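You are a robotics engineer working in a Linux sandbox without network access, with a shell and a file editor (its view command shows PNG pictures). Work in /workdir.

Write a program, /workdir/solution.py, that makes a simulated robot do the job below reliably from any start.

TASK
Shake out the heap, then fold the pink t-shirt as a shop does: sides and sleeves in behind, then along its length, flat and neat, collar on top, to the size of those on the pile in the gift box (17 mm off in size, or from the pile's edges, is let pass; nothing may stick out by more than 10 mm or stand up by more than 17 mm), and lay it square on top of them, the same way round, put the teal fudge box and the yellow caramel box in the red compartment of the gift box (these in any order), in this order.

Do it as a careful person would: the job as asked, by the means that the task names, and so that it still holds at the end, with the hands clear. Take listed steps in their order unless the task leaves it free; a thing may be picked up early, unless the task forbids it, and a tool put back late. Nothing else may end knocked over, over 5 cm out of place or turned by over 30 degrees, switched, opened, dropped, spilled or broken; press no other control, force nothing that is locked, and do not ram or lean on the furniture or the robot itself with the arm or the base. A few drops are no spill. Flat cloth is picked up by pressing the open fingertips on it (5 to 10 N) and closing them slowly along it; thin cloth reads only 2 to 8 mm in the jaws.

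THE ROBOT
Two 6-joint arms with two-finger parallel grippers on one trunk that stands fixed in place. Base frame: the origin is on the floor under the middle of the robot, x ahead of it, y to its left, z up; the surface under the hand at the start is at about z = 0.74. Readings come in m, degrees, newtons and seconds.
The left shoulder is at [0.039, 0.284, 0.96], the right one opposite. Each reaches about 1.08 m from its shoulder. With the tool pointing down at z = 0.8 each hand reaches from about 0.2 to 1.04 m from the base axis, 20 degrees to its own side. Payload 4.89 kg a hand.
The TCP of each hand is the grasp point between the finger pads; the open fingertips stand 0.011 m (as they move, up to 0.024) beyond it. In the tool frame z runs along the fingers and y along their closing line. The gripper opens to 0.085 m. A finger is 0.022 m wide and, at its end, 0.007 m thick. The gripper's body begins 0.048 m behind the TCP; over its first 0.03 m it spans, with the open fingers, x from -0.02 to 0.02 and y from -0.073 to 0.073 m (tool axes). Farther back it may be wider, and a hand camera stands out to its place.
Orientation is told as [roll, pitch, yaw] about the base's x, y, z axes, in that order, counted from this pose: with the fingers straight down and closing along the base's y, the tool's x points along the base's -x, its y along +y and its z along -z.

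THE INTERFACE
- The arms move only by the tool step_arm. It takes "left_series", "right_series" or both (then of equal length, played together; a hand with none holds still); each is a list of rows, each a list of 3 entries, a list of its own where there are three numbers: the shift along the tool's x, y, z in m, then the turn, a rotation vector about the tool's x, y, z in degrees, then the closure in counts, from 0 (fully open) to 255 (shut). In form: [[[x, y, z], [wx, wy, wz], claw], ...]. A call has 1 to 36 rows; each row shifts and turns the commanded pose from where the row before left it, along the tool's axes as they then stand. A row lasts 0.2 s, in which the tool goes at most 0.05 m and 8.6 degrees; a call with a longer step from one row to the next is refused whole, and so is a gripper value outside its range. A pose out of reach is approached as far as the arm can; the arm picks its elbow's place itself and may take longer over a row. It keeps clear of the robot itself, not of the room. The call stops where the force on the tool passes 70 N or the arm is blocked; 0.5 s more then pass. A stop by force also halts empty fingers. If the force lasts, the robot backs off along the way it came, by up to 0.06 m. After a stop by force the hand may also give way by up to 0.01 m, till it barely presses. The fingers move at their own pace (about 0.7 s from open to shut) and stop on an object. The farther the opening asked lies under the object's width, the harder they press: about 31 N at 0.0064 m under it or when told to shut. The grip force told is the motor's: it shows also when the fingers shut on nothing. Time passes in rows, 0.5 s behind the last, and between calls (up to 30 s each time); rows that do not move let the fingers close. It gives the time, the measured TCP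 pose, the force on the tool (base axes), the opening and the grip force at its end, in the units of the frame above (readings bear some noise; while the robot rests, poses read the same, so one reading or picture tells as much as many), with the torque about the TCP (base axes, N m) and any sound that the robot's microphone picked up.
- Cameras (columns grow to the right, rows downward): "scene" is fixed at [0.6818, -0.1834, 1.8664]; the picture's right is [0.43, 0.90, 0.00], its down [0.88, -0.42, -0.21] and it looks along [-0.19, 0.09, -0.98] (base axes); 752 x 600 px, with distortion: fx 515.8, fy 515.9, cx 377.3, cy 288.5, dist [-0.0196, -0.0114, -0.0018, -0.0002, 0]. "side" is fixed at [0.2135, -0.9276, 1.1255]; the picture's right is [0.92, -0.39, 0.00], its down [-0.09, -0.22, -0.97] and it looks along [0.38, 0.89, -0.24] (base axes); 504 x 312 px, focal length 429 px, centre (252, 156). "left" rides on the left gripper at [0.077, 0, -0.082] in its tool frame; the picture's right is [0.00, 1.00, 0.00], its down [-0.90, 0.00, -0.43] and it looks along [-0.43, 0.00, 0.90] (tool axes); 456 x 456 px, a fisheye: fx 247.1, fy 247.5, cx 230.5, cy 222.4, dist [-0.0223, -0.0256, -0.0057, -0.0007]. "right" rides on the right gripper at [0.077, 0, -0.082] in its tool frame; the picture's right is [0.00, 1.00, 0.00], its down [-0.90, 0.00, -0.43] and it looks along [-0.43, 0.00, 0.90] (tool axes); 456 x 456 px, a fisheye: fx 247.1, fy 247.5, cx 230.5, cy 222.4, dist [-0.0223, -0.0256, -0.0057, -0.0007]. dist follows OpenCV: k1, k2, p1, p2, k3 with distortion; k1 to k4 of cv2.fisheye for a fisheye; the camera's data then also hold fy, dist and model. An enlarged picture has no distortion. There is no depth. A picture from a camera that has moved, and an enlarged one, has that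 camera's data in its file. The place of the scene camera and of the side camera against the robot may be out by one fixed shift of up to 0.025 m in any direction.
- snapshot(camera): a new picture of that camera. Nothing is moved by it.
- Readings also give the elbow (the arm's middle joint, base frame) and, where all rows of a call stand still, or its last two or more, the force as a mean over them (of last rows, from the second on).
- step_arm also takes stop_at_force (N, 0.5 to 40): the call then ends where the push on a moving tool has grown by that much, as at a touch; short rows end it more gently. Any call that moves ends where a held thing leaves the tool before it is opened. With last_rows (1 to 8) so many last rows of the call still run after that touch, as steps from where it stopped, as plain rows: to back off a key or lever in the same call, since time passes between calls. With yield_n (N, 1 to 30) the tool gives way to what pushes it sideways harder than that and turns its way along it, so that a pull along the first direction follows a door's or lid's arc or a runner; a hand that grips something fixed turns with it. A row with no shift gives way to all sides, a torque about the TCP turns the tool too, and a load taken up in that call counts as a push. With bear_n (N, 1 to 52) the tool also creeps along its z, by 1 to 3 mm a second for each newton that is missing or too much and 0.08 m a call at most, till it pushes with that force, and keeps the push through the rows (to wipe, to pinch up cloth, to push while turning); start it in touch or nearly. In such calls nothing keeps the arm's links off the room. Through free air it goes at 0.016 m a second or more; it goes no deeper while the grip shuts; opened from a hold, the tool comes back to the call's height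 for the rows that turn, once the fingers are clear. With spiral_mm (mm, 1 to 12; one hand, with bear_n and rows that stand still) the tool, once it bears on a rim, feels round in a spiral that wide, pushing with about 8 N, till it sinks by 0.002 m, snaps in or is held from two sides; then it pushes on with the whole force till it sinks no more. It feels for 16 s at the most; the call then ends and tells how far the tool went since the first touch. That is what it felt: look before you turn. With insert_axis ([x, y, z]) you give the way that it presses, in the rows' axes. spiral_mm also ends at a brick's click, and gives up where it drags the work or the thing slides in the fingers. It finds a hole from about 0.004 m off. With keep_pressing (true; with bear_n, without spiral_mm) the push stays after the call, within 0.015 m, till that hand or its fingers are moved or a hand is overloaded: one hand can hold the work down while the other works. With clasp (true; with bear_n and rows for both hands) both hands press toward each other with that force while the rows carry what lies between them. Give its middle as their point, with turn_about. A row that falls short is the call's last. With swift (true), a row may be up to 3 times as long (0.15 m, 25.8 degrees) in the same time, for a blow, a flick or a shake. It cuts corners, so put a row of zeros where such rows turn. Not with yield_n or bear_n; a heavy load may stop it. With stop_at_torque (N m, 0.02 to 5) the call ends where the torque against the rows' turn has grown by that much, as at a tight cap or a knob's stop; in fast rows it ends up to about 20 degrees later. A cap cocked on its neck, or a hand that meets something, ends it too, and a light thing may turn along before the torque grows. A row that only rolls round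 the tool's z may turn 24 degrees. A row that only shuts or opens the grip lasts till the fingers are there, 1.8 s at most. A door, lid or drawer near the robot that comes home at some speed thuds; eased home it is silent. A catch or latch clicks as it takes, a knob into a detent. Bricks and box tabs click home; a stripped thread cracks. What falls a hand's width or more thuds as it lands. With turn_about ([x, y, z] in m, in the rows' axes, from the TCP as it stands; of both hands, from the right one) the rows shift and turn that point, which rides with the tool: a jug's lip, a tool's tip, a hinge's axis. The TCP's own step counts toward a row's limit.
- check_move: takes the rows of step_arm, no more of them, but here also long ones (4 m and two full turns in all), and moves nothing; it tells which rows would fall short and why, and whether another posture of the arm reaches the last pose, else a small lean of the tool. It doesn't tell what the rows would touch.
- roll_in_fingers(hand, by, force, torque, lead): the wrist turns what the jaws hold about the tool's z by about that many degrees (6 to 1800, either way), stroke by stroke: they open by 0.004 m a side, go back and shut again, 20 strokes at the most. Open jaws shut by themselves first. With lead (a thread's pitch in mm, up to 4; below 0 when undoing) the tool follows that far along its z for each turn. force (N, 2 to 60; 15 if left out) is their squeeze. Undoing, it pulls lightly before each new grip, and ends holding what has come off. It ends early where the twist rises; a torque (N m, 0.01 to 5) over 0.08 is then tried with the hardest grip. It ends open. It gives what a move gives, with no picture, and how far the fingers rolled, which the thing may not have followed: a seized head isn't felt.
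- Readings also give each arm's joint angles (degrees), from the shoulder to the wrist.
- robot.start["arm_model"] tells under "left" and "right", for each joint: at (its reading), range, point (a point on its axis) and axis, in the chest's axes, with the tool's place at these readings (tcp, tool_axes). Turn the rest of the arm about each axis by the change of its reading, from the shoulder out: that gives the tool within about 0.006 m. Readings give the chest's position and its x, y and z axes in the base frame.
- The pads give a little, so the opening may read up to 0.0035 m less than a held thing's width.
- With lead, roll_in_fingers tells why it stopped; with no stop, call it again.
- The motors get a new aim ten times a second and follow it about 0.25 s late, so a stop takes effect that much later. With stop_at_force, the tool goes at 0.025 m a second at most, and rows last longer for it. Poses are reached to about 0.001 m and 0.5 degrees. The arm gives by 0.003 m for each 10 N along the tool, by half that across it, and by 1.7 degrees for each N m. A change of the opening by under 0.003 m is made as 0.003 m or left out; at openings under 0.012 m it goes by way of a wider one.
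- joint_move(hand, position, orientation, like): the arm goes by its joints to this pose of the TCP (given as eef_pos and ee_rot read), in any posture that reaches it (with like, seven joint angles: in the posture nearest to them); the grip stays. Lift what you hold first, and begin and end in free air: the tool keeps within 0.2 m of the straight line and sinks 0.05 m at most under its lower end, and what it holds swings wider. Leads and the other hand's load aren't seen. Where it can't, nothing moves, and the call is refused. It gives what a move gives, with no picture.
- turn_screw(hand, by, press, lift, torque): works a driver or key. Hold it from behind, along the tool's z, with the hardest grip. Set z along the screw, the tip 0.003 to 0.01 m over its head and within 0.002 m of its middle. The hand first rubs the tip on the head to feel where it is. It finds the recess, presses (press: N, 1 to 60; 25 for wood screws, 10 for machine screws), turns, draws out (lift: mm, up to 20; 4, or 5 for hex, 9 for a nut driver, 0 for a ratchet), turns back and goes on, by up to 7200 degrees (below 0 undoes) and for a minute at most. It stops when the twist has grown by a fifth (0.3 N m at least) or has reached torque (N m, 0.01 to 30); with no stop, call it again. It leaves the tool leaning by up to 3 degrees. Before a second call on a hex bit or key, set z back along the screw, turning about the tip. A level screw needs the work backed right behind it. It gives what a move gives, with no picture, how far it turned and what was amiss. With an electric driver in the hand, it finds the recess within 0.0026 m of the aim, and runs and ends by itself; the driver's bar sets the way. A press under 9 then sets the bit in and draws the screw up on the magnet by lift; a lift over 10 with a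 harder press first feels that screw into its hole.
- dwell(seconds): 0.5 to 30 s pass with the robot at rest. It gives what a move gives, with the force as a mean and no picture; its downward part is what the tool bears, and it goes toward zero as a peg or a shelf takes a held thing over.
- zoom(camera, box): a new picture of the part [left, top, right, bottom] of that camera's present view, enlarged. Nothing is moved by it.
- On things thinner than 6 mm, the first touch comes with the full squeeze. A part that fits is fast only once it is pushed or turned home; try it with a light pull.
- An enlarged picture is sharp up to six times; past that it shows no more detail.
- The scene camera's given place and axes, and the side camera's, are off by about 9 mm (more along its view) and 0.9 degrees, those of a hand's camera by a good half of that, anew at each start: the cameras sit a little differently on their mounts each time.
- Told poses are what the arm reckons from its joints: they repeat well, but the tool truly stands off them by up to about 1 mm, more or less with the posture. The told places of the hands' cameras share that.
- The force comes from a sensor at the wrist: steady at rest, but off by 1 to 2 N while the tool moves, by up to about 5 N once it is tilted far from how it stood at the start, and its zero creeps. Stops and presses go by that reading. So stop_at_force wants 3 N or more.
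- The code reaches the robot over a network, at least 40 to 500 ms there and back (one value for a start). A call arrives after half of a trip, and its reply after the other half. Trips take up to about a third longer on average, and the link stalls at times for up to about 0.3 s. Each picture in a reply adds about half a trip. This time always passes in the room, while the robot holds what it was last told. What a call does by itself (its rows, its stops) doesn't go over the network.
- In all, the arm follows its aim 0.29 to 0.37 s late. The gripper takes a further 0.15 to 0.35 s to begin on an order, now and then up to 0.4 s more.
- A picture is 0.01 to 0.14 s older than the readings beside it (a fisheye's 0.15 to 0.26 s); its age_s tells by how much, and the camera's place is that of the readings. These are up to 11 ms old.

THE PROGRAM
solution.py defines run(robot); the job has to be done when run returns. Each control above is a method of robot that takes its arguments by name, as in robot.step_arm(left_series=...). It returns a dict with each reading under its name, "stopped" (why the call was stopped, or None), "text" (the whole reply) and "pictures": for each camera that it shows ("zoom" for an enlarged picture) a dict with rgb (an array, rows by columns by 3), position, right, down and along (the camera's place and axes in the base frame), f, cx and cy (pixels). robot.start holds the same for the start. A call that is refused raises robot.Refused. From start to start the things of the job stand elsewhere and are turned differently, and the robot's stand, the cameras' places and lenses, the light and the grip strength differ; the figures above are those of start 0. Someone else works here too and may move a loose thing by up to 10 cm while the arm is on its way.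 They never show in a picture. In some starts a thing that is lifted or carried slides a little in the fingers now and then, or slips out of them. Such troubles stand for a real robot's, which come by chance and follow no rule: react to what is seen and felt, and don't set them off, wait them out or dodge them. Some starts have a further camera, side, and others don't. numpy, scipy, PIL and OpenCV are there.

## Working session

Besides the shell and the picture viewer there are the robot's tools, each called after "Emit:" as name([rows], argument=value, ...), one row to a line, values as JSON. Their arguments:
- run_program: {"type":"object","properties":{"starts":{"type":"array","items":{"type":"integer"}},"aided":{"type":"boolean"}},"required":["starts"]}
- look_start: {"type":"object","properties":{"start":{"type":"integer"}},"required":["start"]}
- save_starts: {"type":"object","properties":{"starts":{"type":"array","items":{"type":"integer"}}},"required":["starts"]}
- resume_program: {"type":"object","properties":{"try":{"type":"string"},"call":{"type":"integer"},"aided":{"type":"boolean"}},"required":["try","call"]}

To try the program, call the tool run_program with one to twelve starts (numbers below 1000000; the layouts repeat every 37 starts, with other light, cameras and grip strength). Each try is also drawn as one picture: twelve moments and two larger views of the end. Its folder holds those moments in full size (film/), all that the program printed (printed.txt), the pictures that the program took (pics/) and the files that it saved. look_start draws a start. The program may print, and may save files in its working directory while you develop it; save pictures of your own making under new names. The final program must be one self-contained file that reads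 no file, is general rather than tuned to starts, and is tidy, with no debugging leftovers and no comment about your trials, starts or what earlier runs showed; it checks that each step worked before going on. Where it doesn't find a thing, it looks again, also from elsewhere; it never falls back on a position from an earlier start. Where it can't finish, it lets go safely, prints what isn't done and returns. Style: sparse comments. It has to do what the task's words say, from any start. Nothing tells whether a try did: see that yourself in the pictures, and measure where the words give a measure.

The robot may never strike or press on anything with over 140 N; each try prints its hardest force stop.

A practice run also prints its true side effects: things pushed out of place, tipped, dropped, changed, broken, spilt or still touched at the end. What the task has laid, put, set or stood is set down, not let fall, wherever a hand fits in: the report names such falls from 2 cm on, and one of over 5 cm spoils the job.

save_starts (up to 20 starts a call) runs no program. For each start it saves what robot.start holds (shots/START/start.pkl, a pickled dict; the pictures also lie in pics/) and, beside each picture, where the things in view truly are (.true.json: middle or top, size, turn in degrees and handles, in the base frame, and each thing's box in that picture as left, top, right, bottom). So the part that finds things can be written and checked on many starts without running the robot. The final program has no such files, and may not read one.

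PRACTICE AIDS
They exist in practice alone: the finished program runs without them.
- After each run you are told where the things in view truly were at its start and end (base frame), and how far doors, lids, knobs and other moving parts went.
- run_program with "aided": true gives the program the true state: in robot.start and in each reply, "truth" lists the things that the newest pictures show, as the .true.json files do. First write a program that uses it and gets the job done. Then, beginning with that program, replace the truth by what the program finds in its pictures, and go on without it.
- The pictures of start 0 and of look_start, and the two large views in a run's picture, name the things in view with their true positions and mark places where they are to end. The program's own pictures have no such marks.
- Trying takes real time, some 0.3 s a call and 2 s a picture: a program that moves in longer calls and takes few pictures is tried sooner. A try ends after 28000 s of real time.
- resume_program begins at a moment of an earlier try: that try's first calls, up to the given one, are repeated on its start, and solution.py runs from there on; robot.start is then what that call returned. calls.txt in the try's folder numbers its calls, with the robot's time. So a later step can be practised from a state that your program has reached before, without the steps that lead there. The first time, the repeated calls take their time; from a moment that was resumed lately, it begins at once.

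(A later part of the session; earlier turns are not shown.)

View /workdir/dev/side.jpg

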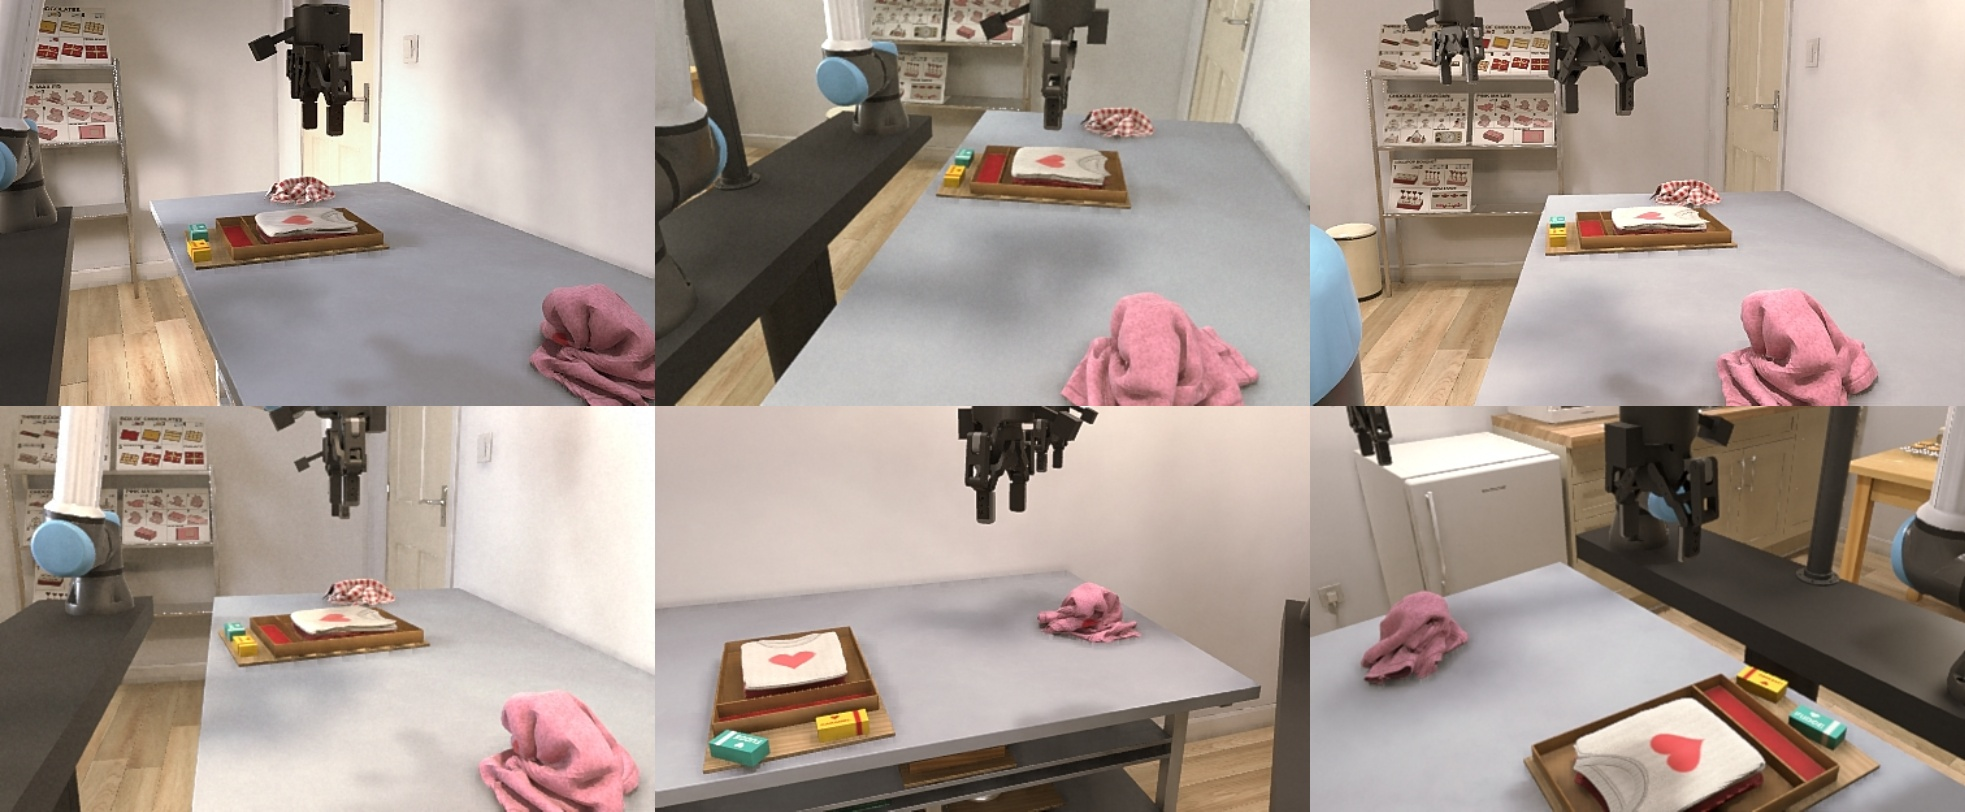

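View /workdir/runs/002_start2/pics/000_scene.png

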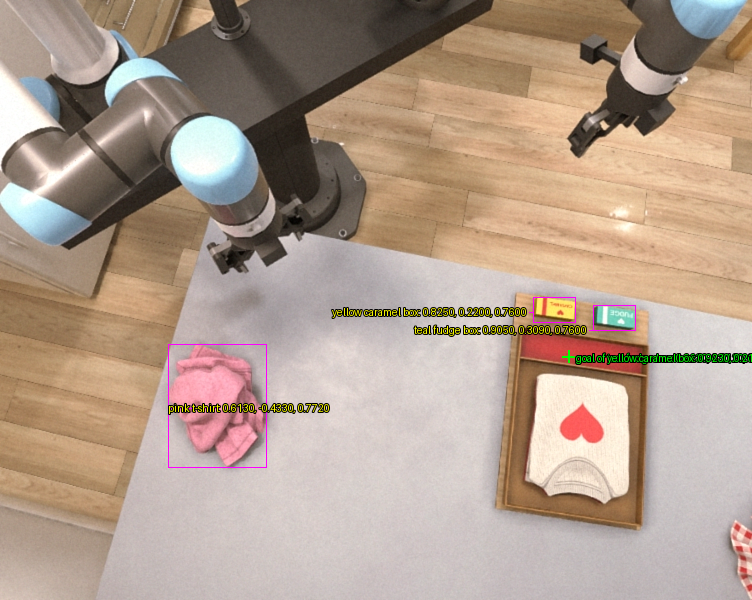

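```bash
cd /workdir; cat > dev/base0.py <<'EOF'
import time, pickle
import numpy as np, cv2
from scipy.spatial.transform import Rotation as Rot, Slerp
R0=np.diag([-1.,1.,-1.])
def rpy(r,p,y): return Rot.from_euler('xyz',[r,p,y],degrees=True).as_matrix()@R0
class Bot:
    def __init__(s,robot):
        s.r=robot; s.last=robot.start; s.claw={'left':0,'right':0}; s.t0=time.time(); s.n=0
        for h in s.claw:
            if s.last[h+'_opening']<0.03: s.claw[h]=255
    def pose(s,h): return np.array(s.last[h+'_eef_pos']), rpy(*s.last[h+'_ee_rot'])
    def take(s,o,what=''):
        if 'left_eef_pos' in o: s.last=o
        s.n+=1
        print(f"[{s.n}] {what} wall {time.time()-s.t0:.1f} t={o.get('time')} stop={o.get('stopped')} pics={list(o.get('pictures',{}))}")
        for h in ('left','right'):
            if h+'_eef_pos' in o: print('    ',h,o[h+'_eef_pos'],o[h+'_ee_rot'],o[h+'_ft_force'],o[h+'_opening'],o[h+'_grasp_force'])
        for t in o.get('truth',[]) if isinstance(o.get('truth'),list) else []:
            if 'pink' in t.get('name',''): print('    T',t)
        return o
    def rows(s,h,poses,claws):
        p,R=s.pose(h); out=[]
        for (q,Q),c in zip(poses,claws):
            out.append([(R.T@(q-p)).tolist(),Rot.from_matrix(R.T@Q).as_rotvec(degrees=True).tolist(),int(c)]); p,R=q,Q
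        return out
    def move(s,left=None,right=None,step=0.04,**kw):
        tg={h:t for h,t in (('left',left),('right',right)) if t is not None}
        n=1
        for h,t in tg.items():
            p,R=s.pose(h); Q=R if t[1] is None else t[1]
            n=max(n,np.linalg.norm(np.array(t[0])-p)/step,Rot.from_matrix(R.T@Q).magnitude()/np.radians(8))
        n=int(np.ceil(n)); ser={}
        for h,t in tg.items():
            p,R=s.pose(h); Q=R if t[1] is None else t[1]
            sl=Slerp([0,1],Rot.from_matrix([R,Q]))
            ser[h+'_series']=s.rows(h,[(p+(np.array(t[0])-p)*k/n,sl(k/n).as_matrix()) for k in range(1,n+1)],[s.claw[h]]*n)
        for i in range(0,n,36):
            o=s.take(s.r.step_arm(**{k:v[i:i+36] for k,v in ser.items()},**kw),'move')
        return o
    def grip(s,n=1,**kw):
        ser={}
        for h in ('left','right'):
            if h in kw:
                c=kw.pop(h); ser[h+'_series']=[[[0,0,0],[0,0,0],int(round(s.claw[h]+(c-s.claw[h])*k/n))] for k in range(1,n+1)]; s.claw[h]=c
        return s.take(s.r.step_arm(**ser,**kw),'grip')
    def snap(s,c): return s.take(s.r.snapshot(camera=c),'snap')['pictures'][c]
    def zoom(s,c,box): return s.take(s.r.zoom(camera=c,box=[int(b) for b in box]),'zoom')['pictures']['zoom']
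EOF
cat > dev/e1.py <<'EOF'
def run(robot):
    b=Bot(robot)
    print(robot.start.get('truth'))
    z=b.zoom('scene',[225,455,365,580]); print({k:(v.shape if k=='rgb' else v) for k,v in z.items()})
    z=b.zoom('scene',[0,0,752,600]); print({k:(v.shape if k=='rgb' else v) for k,v in z.items()})
    o=b.move(right=([0.78,-0.43,1.0],None)); print(o['text'])
    z=b.zoom('right',[150,150,310,310]); print({k:(v.shape if k=='rgb' else v) for k,v in z.items()})
    b.move(right=([0.827,-0.43,0.90],None))
    b.move(right=([0.827,-0.43,0.815],None),step=0.02)
    o=b.grip(right=255); print(o['text'])
    b.move(right=([0.827,-0.43,1.0],None))
    b.move(right=([0.70,-0.25,1.35],None))
    b.snap('side'); b.snap('scene')
    o=b.take(robot.dwell(seconds=2),'dwell'); print(o['text'])
    b.snap('side'); b.snap('left')
EOF
cat dev/base0.py dev/e1.py > solution.py
```

```text
(no output)
```

Emit:
run_program(starts=[0], aided=true)

```text
start 0: the program ran to its end; ended at 21 s after 14 calls; force stops 0; side effects: gift tee is still touched; picture: runs/003_start0/film.png
truly, at the start (base frame, m): pink t-shirt middle [0.827, -0.43, 0.772], its own corners (two of the hem, then the upper outer ends) [[0.842, -0.508, 0.741], [0.825, -0.437, 0.741], [0.919, -0.368, 0.741], [0.758, -0.495, 0.741]], the middle of its top edge [0.839, -0.344, 0.745], 21% lying open; teal fudge box middle [0.43, 0.329, 0.76], turned -94.0 degrees; red compartment of the gift box top [0.505, 0.264, 0.752], turned -94.0 degrees; yellow caramel box middle [0.409, 0.198, 0.76], turned -90.0 degrees; folded white t-shirt middle [0.668, 0.252, 0.783], turned -93.0 degrees; folded red t-shirt middle [0.674, 0.249, 0.762], turned -94.0 degrees; brown gift box middle [0.641, 0.255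, 0.762], turned -94.0 degrees; present board middle [0.608, 0.257, 0.744], turned -94.0 degrees
truly, at the end (base frame, m): pink t-shirt middle [0.714, -0.275, 1.222], its own corners (two of the hem, then the upper outer ends) [[0.738, -0.316, 1.156], [0.713, -0.28, 1.209], [0.761, -0.234, 1.129], [0.702, -0.329, 1.074]], the middle of its top edge [0.686, -0.252, 1.127], 12% lying open; teal fudge box middle [0.43, 0.329, 0.76], turned -94.0 degrees; red compartment of the gift box top [0.505, 0.264, 0.752], turned -94.0 degrees; yellow caramel box middle [0.409, 0.198, 0.76], turned -90.0 degrees; folded white t-shirt middle [0.668, 0.252, 0.783], turned -93.0 degrees; folded red t-shirt middle [0.674, 0.249, 0.762], turned -94.0 degrees; brown gift box middle [0.641, 0.255, 0.762], turned -94.0 degrees; present board middle [0.608, 0.257, 0.744], turned -94.0 degrees
all 128.7 t=None stop=None pics=['scene']
    T {'name': 'pink t-shirt', 'centre': [0.714, -0.276, 1.222], 'corners': [[0.629, -0.282, 1.104], [0.747, -0.349, 1.157], [0.813, -0.26, 1.214], [0.715, -0.213, 1.252]], 'top_z': 1.337, 'own_corners': [[0.738, -0.317, 1.156], [0.713, -0.28, 1.209], [0.761, -0.235, 1.129], [0.702, -0.332, 1.075]], 'lies_open': 0.12, 'neck': [0.686, -0.252, 1.127]}
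[12] dwell wall 163.9 t=19.9 stop=None pics=[]
     left [0.641, 0.1963, 1.0757] [0.0, 0.0, 0.0] [-0.1, -0.1, 0.6] 0.0852 0.1
     right [0.711, -0.2659, 1.3179] [0.0, -0.1, 0.0] [0.1, -0.1, -0.6] 0.0072 20.8
    T {'name': 'pink t-shirt', 'centre': [0.714, -0.276, 1.222], 'corners': [[0.628, -0.28, 1.105], [0.747, -0.347, 1.156], [0.814, -0.261, 1.214], [0.715, -0.214, 1.252]], 'top_z': 1.336, 'own_corners': [[0.738, -0.317, 1.156], [0.713, -0.28, 1.209], [0.761, -0.234, 1.129], [0.702, -0.329, 1.074]], 'lies_open': 0.12, 'neck': [0.686, -0.252, 1.127]}
time: 19.9
left_eef_pos: [0.641, 0.1963, 1.0757]
left_ee_rot: [0.0, 0.0, 0.0]
left_ft_force: [-0.1, -0.1, 0.6]
left_mean force: [-0.17, 0.01, 0.23]
left_moment: [0.0, -0.01, 0.0]
left_opening: 0.0852
left_grasp_force: 0.1
left_joint angles: [8.6, 16.3, 0.0, 81.1, 97.3, 90.0, 8.6]
left_elbow: [0.1769, 0.3951, 1.368]
right_eef_pos: [0.711, -0.2659, 1.3179]
right_ee_rot: [0.0, -0.1, 0.0]
right_ft_force: [0.1, -0.1, -0.6]
right_mean force: [0.14, -0.23, -0.73]
right_moment: [-0.01, 0.02, 0.0]
right_opening: 0.0072
right_grasp_force: 20.8
right_joint angles: [1.8, 42.2, 0.0, 1.2, 43.5, 90.0, 1.8]
right_elbow: [0.345, -0.4041, 1.2749]
chest position: [-0.0, 0.0, 0.9601]
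chest axes: [[1.0, 0.0, 0.0], [0.0, 1.0, 0.0], [0.0, 0.0, 1.0]]
[13] snap wall 168.5 t=None stop=None pics=['side']
    T {'name': 'pink t-shirt', 'centre': [0.714, -0.275, 1.222], 'corners': [[0.628, -0.28, 1.105], [0.747, -0.347, 1.156], [0.814, -0.261, 1.214], [0.715, -0.213, 1.252]], 'top_z': 1.336, 'own_corners': [[0.738, -0.316, 1.156], [0.713, -0.28, 1.209], [0.761, -0.234, 1.129], [0.702, -0.329, 1.074]], 'lies_open': 0.12, 'neck': [0.686, -0.252, 1.127]}
[14] snap wall 175.2 t=None stop=None pics=['left']
    T {'name': 'pink t-shirt', 'centre': [0.714, -0.275, 1.222], 'corners': [[0.628, -0.28, 1.105], [0.747, -0.347, 1.156], [0.814, -0.261, 1.214], [0.715, -0.213, 1.252]], 'top_z': 1.336, 'own_corners': [[0.738, -0.316, 1.156], [0.713, -0.28, 1.209], [0.761, -0.234, 1.129], [0.702, -0.329, 1.074]], 'lies_open': 0.12, 'neck': [0.686, -0.252, 1.127]}
```

```bash
cd /workdir; ls -R runs/003_start0; cat runs/003_start0/calls.txt; cut -c1-330 runs/003_start0/printed.txt | grep -v "^    T" | head -120
```

```text
runs/003_start0:
calls.txt
film
film.png
pics
printed.txt
solution.py

runs/003_start0/film:
00_0s.png
01_0s.png
02_6s.png
03_6s.png
04_11s.png
05_11s.png
06_16s.png
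07_16s.png
08_17s.png
09_17s.png
10_21s.png
11_21s.png

runs/003_start0/pics:
000_left.json
000_left.png
000_right.json
000_right.png
000_scene.json
000_scene.png
000_side.json
000_side.png
001_zoom.json
001_zoom.png
002_zoom.json
002_zoom.png
004_zoom.json
004_zoom.png
013_side.json
013_side.png
014_scene.json
014_scene.png
016_side.json
016_side.png
017_left.json
017_left.png
1 0.2 s zoom
2 0.7 s zoom
3 3.6 s step_arm
4 3.9 s zoom
5 5.9 s step_arm
6 7.8 s step_arm
7 11.0 s step_arm
8 13.1 s step_arm
9 16.2 s step_arm
10 16.5 s snapshot
11 17.0 s snapshot
12 19.9 s dwell
13 20.2 s snapshot
14 20.7 s snapshot
[{'name': 'pink t-shirt', 'centre': [0.827, -0.43, 0.772], 'corners': [[0.738, -0.514, 0.743], [0.79, -0.537, 0.744], [0.938, -0.367, 0.748], [0.858, -0.326, 0.742]], 'top_z': 0.851, 'own_corners': [[0.842, -0.508, 0.741], [0.825, -0.437, 0.741], [0.919, -0.368, 0.741], [0.758, -0.495, 0.741]], 'lies_open': 0.21, 'neck': [0.839,
[1] zoom wall 2.2 t=None stop=None pics=['zoom']
{'position': array([ 0.6818, -0.1834,  1.8664]), 'right': array([0.4303, 0.9027, 0.    ]), 'down': array([ 0.8827, -0.4208, -0.2093]), 'along': array([-0.189 ,  0.0901, -0.9778]), 'f': 2408.5, 'cx': 764.6, 'cy': -780.3, 'age_s': 0.07, 'rgb': (599, 752, 3)}
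[2] zoom wall 4.6 t=None stop=None pics=['zoom']
{'position': array([ 0.6818, -0.1834,  1.8664]), 'right': array([0.4303, 0.9027, 0.    ]), 'down': array([ 0.8827, -0.4208, -0.2093]), 'along': array([-0.189 ,  0.0901, -0.9778]), 'f': 499.6, 'cx': 377.0, 'cy': 286.0, 'age_s': 0.063, 'rgb': (599, 752, 3)}
[3] move wall 9.3 t=3.6 stop=None pics=[]
     left [0.6411, 0.1963, 1.0756] [0.0, 0.0, 0.0] [0.1, -0.1, 0.0] 0.0852 0.1
     right [0.7797, -0.4298, 0.9995] [0.1, 0.1, 0.0] [0.3, 0.3, -0.6] 0.0852 0.1
time: 3.6
left_eef_pos: [0.6411, 0.1963, 1.0756]
left_ee_rot: [0.0, 0.0, 0.0]
left_ft_force: [0.1, -0.1, 0.0]
left_moment: [0.01, 0.01, 0.0]
left_opening: 0.0852
left_grasp_force: 0.1
left_joint angles: [8.6, 16.3, 0.0, 81.1, 97.4, 90.0, 8.6]
left_elbow: [0.1769, 0.3951, 1.368]
right_eef_pos: [0.7797, -0.4298, 0.9995]
right_ee_rot: [0.1, 0.1, 0.0]
right_ft_force: [0.3, 0.3, -0.6]
right_moment: [-0.06, 0.03, 0.0]
right_opening: 0.0852
right_grasp_force: 0.1
right_joint angles: [-11.5, 31.8, 0.0, 69.9, 101.6, 89.9, -11.5]
right_elbow: [0.2811, -0.4579, 1.3209]
right joints allow a turn about the tool's z of: [180.0, -160.0]
chest position: [0.0001, 0.0, 0.9601]
chest axes: [[1.0, 0.0, -0.0001], [0.0, 1.0, 0.0], [0.0001, 0.0, 1.0]]
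[4] zoom wall 11.1 t=None stop=None pics=['zoom']
{'position': array([ 0.7031, -0.4301,  1.0815]), 'right': array([-2.e-04,  1.e+00, -8.e-04]), 'down': array([9.031e-01, 5.000e-04, 4.293e-01]), 'along': array([ 4.293e-01, -6.000e-04, -9.031e-01]), 'f': 644.0, 'cx': 229.4, 'cy': 204.5, 'age_s': 0.201, 'rgb': (456, 456, 3)}
[5] move wall 13.7 t=5.9 stop=None pics=[]
     left [0.6411, 0.1964, 1.0756] [0.0, 0.0, 0.0] [-0.3, 0.2, -0.8] 0.0852 0.0
     right [0.8273, -0.4297, 0.9011] [0.0, 0.1, 0.0] [0.2, -0.3, 0.4] 0.0852 0.2
[6] move wall 23.8 t=7.8 stop=None pics=[]
     left [0.641, 0.1963, 1.0757] [0.0, 0.0, 0.0] [-0.4, 0.3, 0.0] 0.0852 0.0
     right [0.8272, -0.4299, 0.8149] [0.0, 0.0, 0.0] [-0.1, 0.2, 0.4] 0.0852 0.1
[7] grip wall 67.9 t=11.0 stop=None pics=[]
     left [0.641, 0.1964, 1.0757] [0.0, 0.0, 0.0] [-0.6, 0.2, -0.1] 0.0852 0.1
     right [0.8271, -0.4298, 0.8153] [0.0, 0.0, 0.0] [-0.3, 0.1, 0.2] 0.0072 21.0
time: 11.0
left_eef_pos: [0.641, 0.1964, 1.0757]
left_ee_rot: [0.0, 0.0, 0.0]
left_ft_force: [-0.6, 0.2, -0.1]
left_mean force: [-0.36, 0.13, -0.16]
left_moment: [-0.03, -0.09, 0.01]
left_opening: 0.0852
left_grasp_force: 0.1
left_joint angles: [8.6, 16.3, 0.0, 81.1, 97.3, 90.0, 8.6]
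left_elbow: [0.1769, 0.3951, 1.368]
right_eef_pos: [0.8271, -0.4298, 0.8153]
right_ee_rot: [0.0, 0.0, 0.0]
right_ft_force: [-0.3, 0.1, 0.2]
right_mean force: [-0.22, 0.15, 0.22]
right_moment: [-0.04, -0.05, -0.01]
right_opening: 0.0072
right_grasp_force: 21.0
right_joint angles: [-10.8, 47.4, 0.0, 71.7, 119.1, 90.0, -10.8]
right_elbow: [0.3691, -0.4719, 1.2481]
right joints allow a turn about the tool's z of: [180.0, -160.0]
chest position: [-0.0, 0.0, 0.9601]
chest axes: [[1.0, 0.0, 0.0], [0.0, 1.0, 0.0], [0.0, 0.0, 1.0]]
[8] move wall 90.9 t=13.1 stop=None pics=[]
     left [0.641, 0.1963, 1.0757] [0.0, 0.0, 0.0] [-0.1, 0.4, -0.5] 0.0852 0.1
     right [0.8267, -0.4305, 0.9991] [0.0, 0.0, 0.0] [0.1, 0.3, -0.7] 0.0072 20.3
[9] move wall 116.6 t=16.2 stop=None pics=[]
     left [0.6409, 0.1965, 1.0757] [0.0, 0.0, 0.0] [-0.3, -0.1, -0.1] 0.0852 0.0
     right [0.7107, -0.2655, 1.3186] [0.0, -0.3, 0.0] [-0.2, -0.3, -1.0] 0.0072 20.5
[10] snap wall 122.1 t=None stop=None pics=['side']
[11] snap wall 128.7 t=None stop=None pics=['scene']
[12] dwell wall 163.9 t=19.9 stop=None pics=[]
     left [0.641, 0.1963, 1.0757] [0.0, 0.0, 0.0] [-0.1, -0.1, 0.6] 0.0852 0.1
     right [0.711, -0.2659, 1.3179] [0.0, -0.1, 0.0] [0.1, -0.1, -0.6] 0.0072 20.8
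time: 19.9
left_eef_pos: [0.641, 0.1963, 1.0757]
left_ee_rot: [0.0, 0.0, 0.0]
left_ft_force: [-0.1, -0.1, 0.6]
left_mean force: [-0.17, 0.01, 0.23]
left_moment: [0.0, -0.01, 0.0]
left_opening: 0.0852
left_grasp_force: 0.1
left_joint angles: [8.6, 16.3, 0.0, 81.1, 97.3, 90.0, 8.6]
left_elbow: [0.1769, 0.3951, 1.368]
right_eef_pos: [0.711, -0.2659, 1.3179]
right_ee_rot: [0.0, -0.1, 0.0]
right_ft_force: [0.1, -0.1, -0.6]
right_mean force: [0.14, -0.23, -0.73]
right_moment: [-0.01, 0.02, 0.0]
right_opening: 0.0072
right_grasp_force: 20.8
right_joint angles: [1.8, 42.2, 0.0, 1.2, 43.5, 90.0, 1.8]
right_elbow: [0.345, -0.4041, 1.2749]
chest position: [-0.0, 0.0, 0.9601]
chest axes: [[1.0, 0.0, 0.0], [0.0, 1.0, 0.0], [0.0, 0.0, 1.0]]
[13] snap wall 168.5 t=None stop=None pics=['side']
[14] snap wall 175.2 t=None stop=None pics=['left']
```

View /workdir/runs/003_start0/film.png

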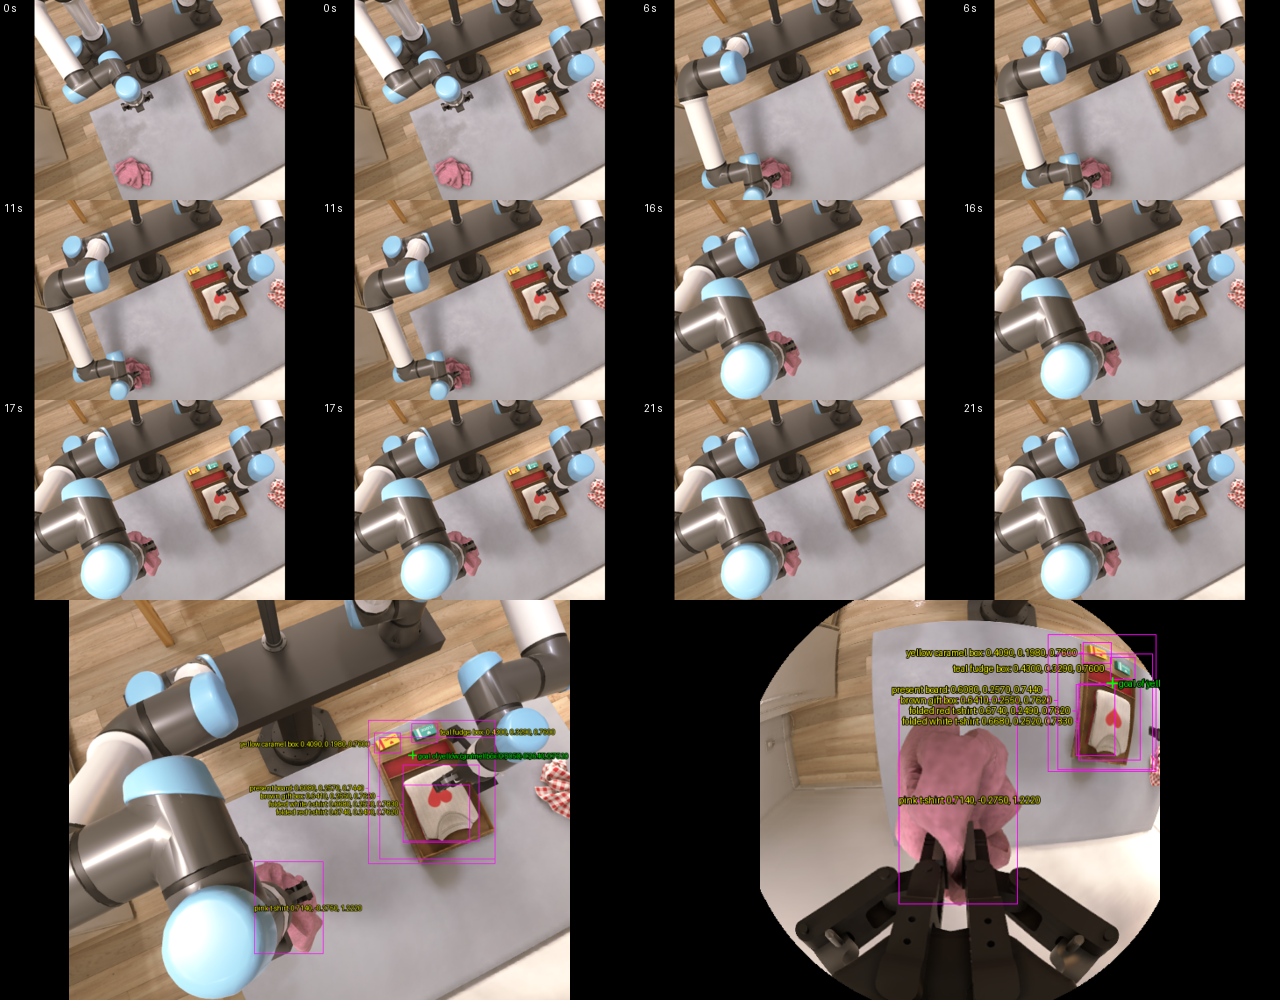

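View /workdir/runs/003_start0/pics/001_zoom.png

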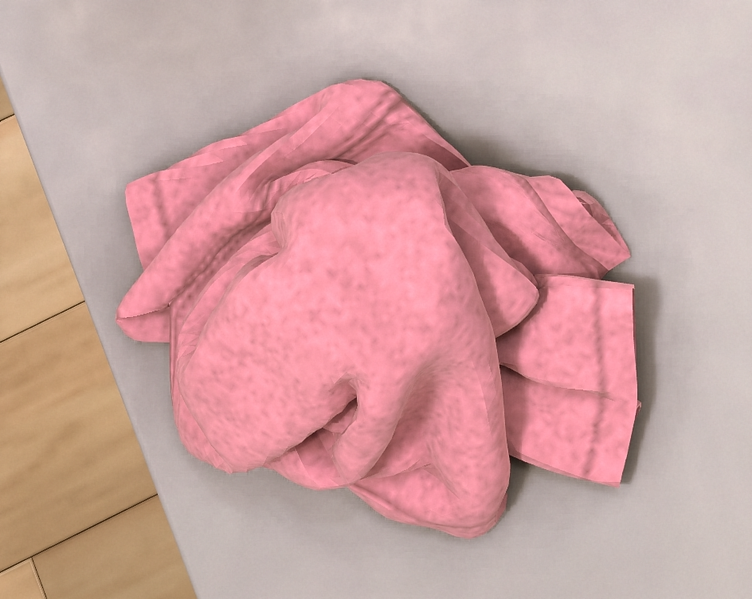

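```bash
cd /workdir; python3 -c "
import cv2, numpy as np
d='runs/003_start0/pics/'
ims=[cv2.imread(d+n) for n in ('004_zoom.png','016_side.png','017_left.png')]
ims=[cv2.resize(i,(int(i.shape[1]*560/i.shape[0]),560)) for i in ims]
cv2.imwrite('dev/v.jpg',np.hstack(ims))
"
```

```text
(no output)
```

View /workdir/dev/v.jpg

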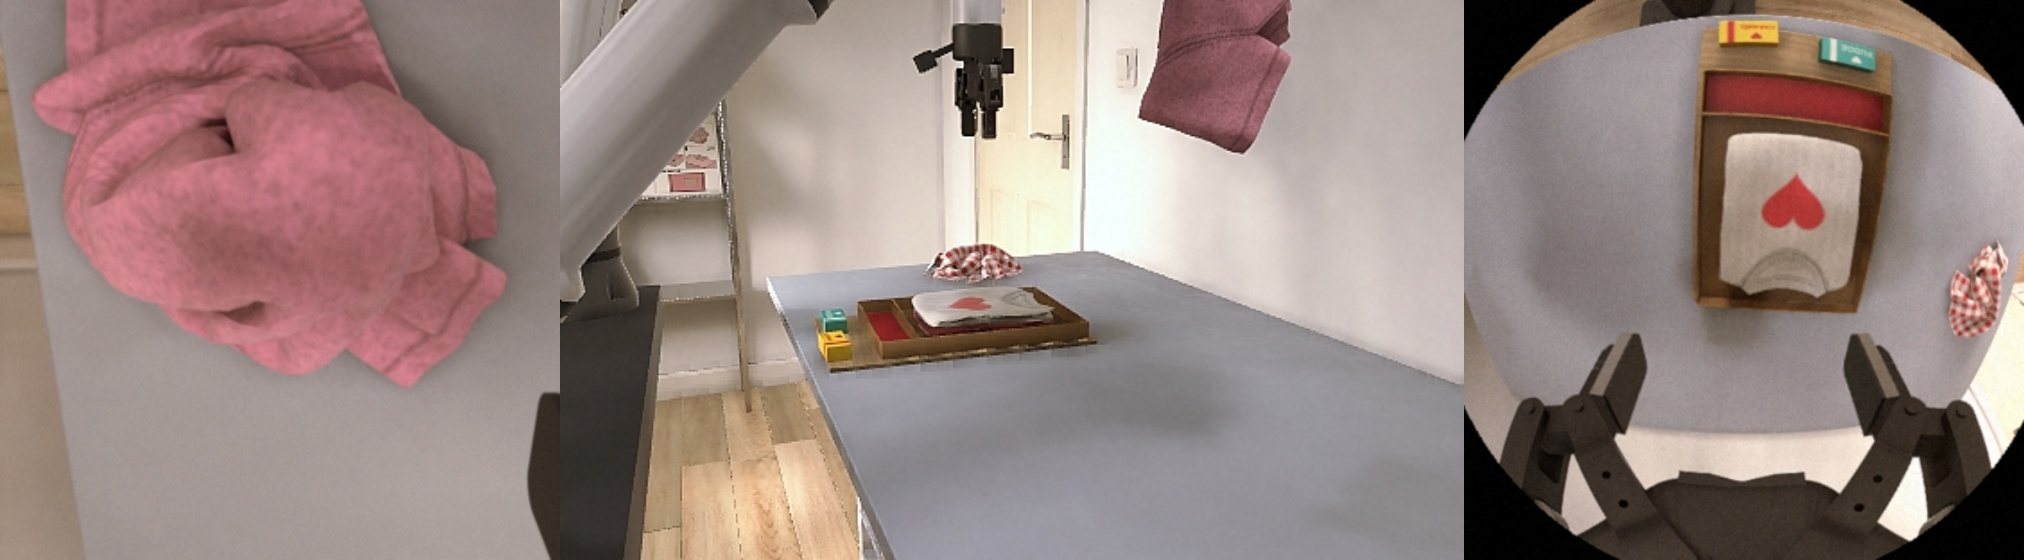

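```bash
cd /workdir; cat >> dev/base0.py <<'EOF'
BASE={'left':np.array([0.06,0.42,0.96]),'right':np.array([0.06,-0.42,0.96])}
def arm_span(h,p,R):
    w=np.asarray(p)-0.242*R[:,2]-BASE[h]
    r=np.hypot(w[0],w[1]); sg=1 if h=='left' else -1
    if r<0.15: return 9
    phi=np.arctan2(w[1],w[0])+sg*np.arcsin(0.134/r)
    n=np.array([-np.sin(phi),np.cos(phi),0])
    a=np.cross(R[:,2],n); a/=np.linalg.norm(a)
    v=w+sg*0.134*n-0.1*a
    return np.linalg.norm(v)
def lean(h,p,R,lim=0.80):
    d=np.asarray(p)[:2]-BASE[h][:2]; d/=np.linalg.norm(d)
    ax=np.array([d[1],-d[0],0])
    for t in range(0,85,3):
        Q=Rot.from_rotvec(ax*np.radians(t)).as_matrix()@R
        if arm_span(h,p,Q)<lim: return Q
    return Q
def path(s,n_hold=0,step=0.04,**kw):
    tg={h:kw.pop(h) for h in ('left','right') if h in kw}
    cur={h:s.pose(h) for h in tg}; P={h:[] for h in tg}; C={h:[] for h in tg}
    for i in range(len(next(iter(tg.values())))):
        n=1
        for h in tg:
            p,R=cur[h]; q,Q=tg[h][i][:2]; Q=R if Q is None else Q
            n=max(n,np.linalg.norm(np.array(q)-p)/step,Rot.from_matrix(R.T@Q).magnitude()/np.radians(8))
        n=int(np.ceil(n))
        for h in tg:
            p,R=cur[h]; q,Q=tg[h][i][:2]; Q=R if Q is None else Q; q=np.array(q,float)
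            if len(tg[h][i])>2: s.claw[h]=tg[h][i][2]
            sl=Slerp([0,1],Rot.from_matrix([R,Q]))
            P[h]+=[(p+(q-p)*k/n,sl(k/n).as_matrix()) for k in range(1,n+1)]; C[h]+=[s.claw[h]]*n; cur[h]=(q,Q)
    N=len(P[h])
    for i in range(0,N,36):
        o=s.take(s.r.step_arm(**{h+'_series':s.rows(h,P[h][i:i+36],C[h][i:i+36]) for h in tg},**kw),'path')
        if o['stopped']: print(o['text'][:600]); break
    return o
Bot.path=path
def thing(o,name): return next(t for t in o['truth'] if name in t['name'])
def project(c,p):
    d=np.asarray(p)-c['position']; z=d@c['along']
    return np.array([c['cx']+c['f']*(d@c['right'])/z,c['cy']+c['f']*(d@c['down'])/z])
def zoom_at(s,p,half):
    c=s.r.start['pictures']['scene'] if 'scene' in s.r.start['pictures'] else s.scene
    u=project(c,p); r=half*c['f']/((np.asarray(p)-c['position'])@c['along'])
    return s.zoom('scene',[max(0,u[0]-r),max(0,u[1]-r),min(752,u[0]+r),min(600,u[1]+r)])
Bot.zoom_at=zoom_at
EOF
python3 - <<'EOF'
exec(open('/workdir/dev/base0.py').read())
print(arm_span('right',[0.711,-0.2659,1.3179],R0), arm_span('left',[0.641,0.1964,1.0757],R0), np.hypot(np.hypot(0.5612-0.06,0.337-0.42),0.3577))
for r in (0.9,0.95,1.0,1.03,1.05,1.07):
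  for z in (0.76,0.81,1.0,1.25):
    p=np.array([0.06+r,0.42,z]);Q=lean('left',p,R0,0.81); print(r,z,round(np.degrees(np.arccos(-Q[2,2]))),round(arm_span('left',p,Q),3),end=' | ')
  print()
EOF
cat > dev/e2.py <<'EOF'
def run(robot):
    b=Bot(robot)
    T=thing(robot.start,'pink'); cp=thing(robot.start,'compartment')
    a=np.radians(cp['yaw']+90); f=np.array([np.cos(a),np.sin(a),0]); l=np.array([-f[1],f[0],0]); up=np.array([0,0,1.])
    bc=np.array(cp['top'])+0.104*f; bc[2]=0.74
    W=lambda u,v,z: bc+u*f+v*l+z*up
    c=np.array(T['centre']); A=np.array(T['own_corners'][2]); B=np.array(T['own_corners'][3]); c[2]=0.741
    def grasp(P,k=0.02):
        d=(c-P)/np.linalg.norm(c-P); yaw=(np.degrees(np.arctan2(d[1],d[0]))+90)%180-90
        return P+k*d, yaw
    gA,yA=grasp(A); gB,yB=grasp(B,0.012)
    two=np.linalg.norm(gB[:2]-BASE['left'][:2])<0.925
    print('two',two,gA,yA,gB,yB)
    if two:
        RA=rpy(0,0,yA); RB=rpy(0,0,yB+(180 if 0 else 0))
        b.path(right=[(gA+0.2*up,lean('right',gA+0.2*up,RA),110),(gA+0.03*up,RA)],left=[(gB+0.2*up,lean('left',gB+0.2*up,RB),110),(gB+0.03*up,RB)],step=0.048)
        b.snap('left'); b.snap('right')
        o=b.grip(left=110,right=110,n=2,bear_n=7); print(o['text'][:1500])
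        o=b.grip(left=255,right=255,n=6,bear_n=7); print(o['text'][:1500])
        b.snap('left'); b.snap('right')
        Rl=rpy(0,0,np.degrees(a)); 
        pl=W(0.1,-0.47+0.17,0.42); pr=W(0.1,-0.47-0.17,0.42)
        b.path(right=[(gA+0.2*up,lean('right',gA+0.2*up,RA)),(pr,lean('right',pr,Rl))],left=[(gB+0.2*up,lean('left',gB+0.2*up,RB)),(pl,lean('left',pl,Rl))])
        b.snap('side')
        pl=pl+0.12*l; pr=pr-0.12*l
        o=b.path(right=[(pr,None)],left=[(pl,None)],stop_at_force=4)
        b.snap('side'); b.snap('scene')
        s=np.linalg.norm(b.pose('left')[0]-b.pose('right')[0])/2-0.008; print('span',2*s)
        L=[];Rr=[]
        for u,z in ((0.3,0.45),(0.27,0.36),(-0.08,0.07),(-0.17,0.035)):
            for h,lst,sg in (('left',L,1),('right',Rr,-1)):
                p=W(u,-0.47+sg*s,z); lst.append((p,lean(h,p,Rl)))
        b.path(left=L,right=Rr)
        b.grip(left=100,right=100)
        b.path(left=[(L[-1][0]+0.15*up,None),([0.4,0.45,1.1],R0)],right=[(Rr[-1][0]+0.15*up,None),([0.3,-0.7,1.1],R0)],step=0.048)
        b.zoom_at(W(0.05,-0.47,0),0.33)
    else:
        RA=rpy(0,0,yA+90 if yA<0 else yA-90)
        b.path(right=[(gA+0.2*up,lean('right',gA+0.2*up,RA),110),(gA+0.03*up,RA)],left=[([0.5,0.3,1.0],None),([0.45,0.15,0.95],rpy(0,-50,-60))],step=0.048)
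        b.snap('right')
        o=b.grip(right=110,n=2,bear_n=7); print(o['text'][:1500])
        o=b.grip(right=255,n=6,bear_n=7); print(o['text'][:1500])
        b.snap('right')
        p=W(0.15,-0.55,0.65)
        b.path(right=[(gA+0.2*up,lean('right',gA+0.2*up,RA)),(p,lean('right',p,R0))])
        b.snap('side'); b.snap('left')
        p1=W(0.2,-0.65,0.5); p2=W(-0.12,-0.3,0.04)
        b.path(right=[(p1,lean('right',p1,R0)),(p2,R0)],left=[([0.45,0.45,1.05],R0)]*2)
        b.grip(right=100)
        b.path(right=[(p2+0.15*up,None),([0.3,-0.7,1.1],R0)],step=0.048)
        b.zoom_at(W(0.05,-0.47,0),0.33)
EOF
cat dev/base0.py dev/e2.py > solution.py
```

```text
0.8175483549522767 0.6212579612170226 0.6213209557064691
0.9 0.76 0 0.791 | 0.9 0.81 0 0.795 | 0.9 1.0 9 0.798 | 0.9 1.25 33 0.803 | 
0.95 0.76 9 0.804 | 0.95 0.81 9 0.807 | 0.95 1.0 18 0.806 | 0.95 1.25 42 0.81 | 
1.0 0.76 21 0.81 | 1.0 0.81 24 0.801 | 1.0 1.0 30 0.807 | 1.0 1.25 57 0.805 | 
1.03 0.76 33 0.806 | 1.03 0.81 33 0.804 | 1.03 1.0 39 0.807 | 1.03 1.25 69 0.808 | 
1.05 0.76 42 0.808 | 1.05 0.81 39 0.81 | 1.05 1.0 45 0.81 | 1.05 1.25 84 0.817 | 
1.07 0.76 84 0.853 | 1.07 0.81 54 0.809 | 1.07 1.0 57 0.807 | 1.07 1.25 84 0.836 | 
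```

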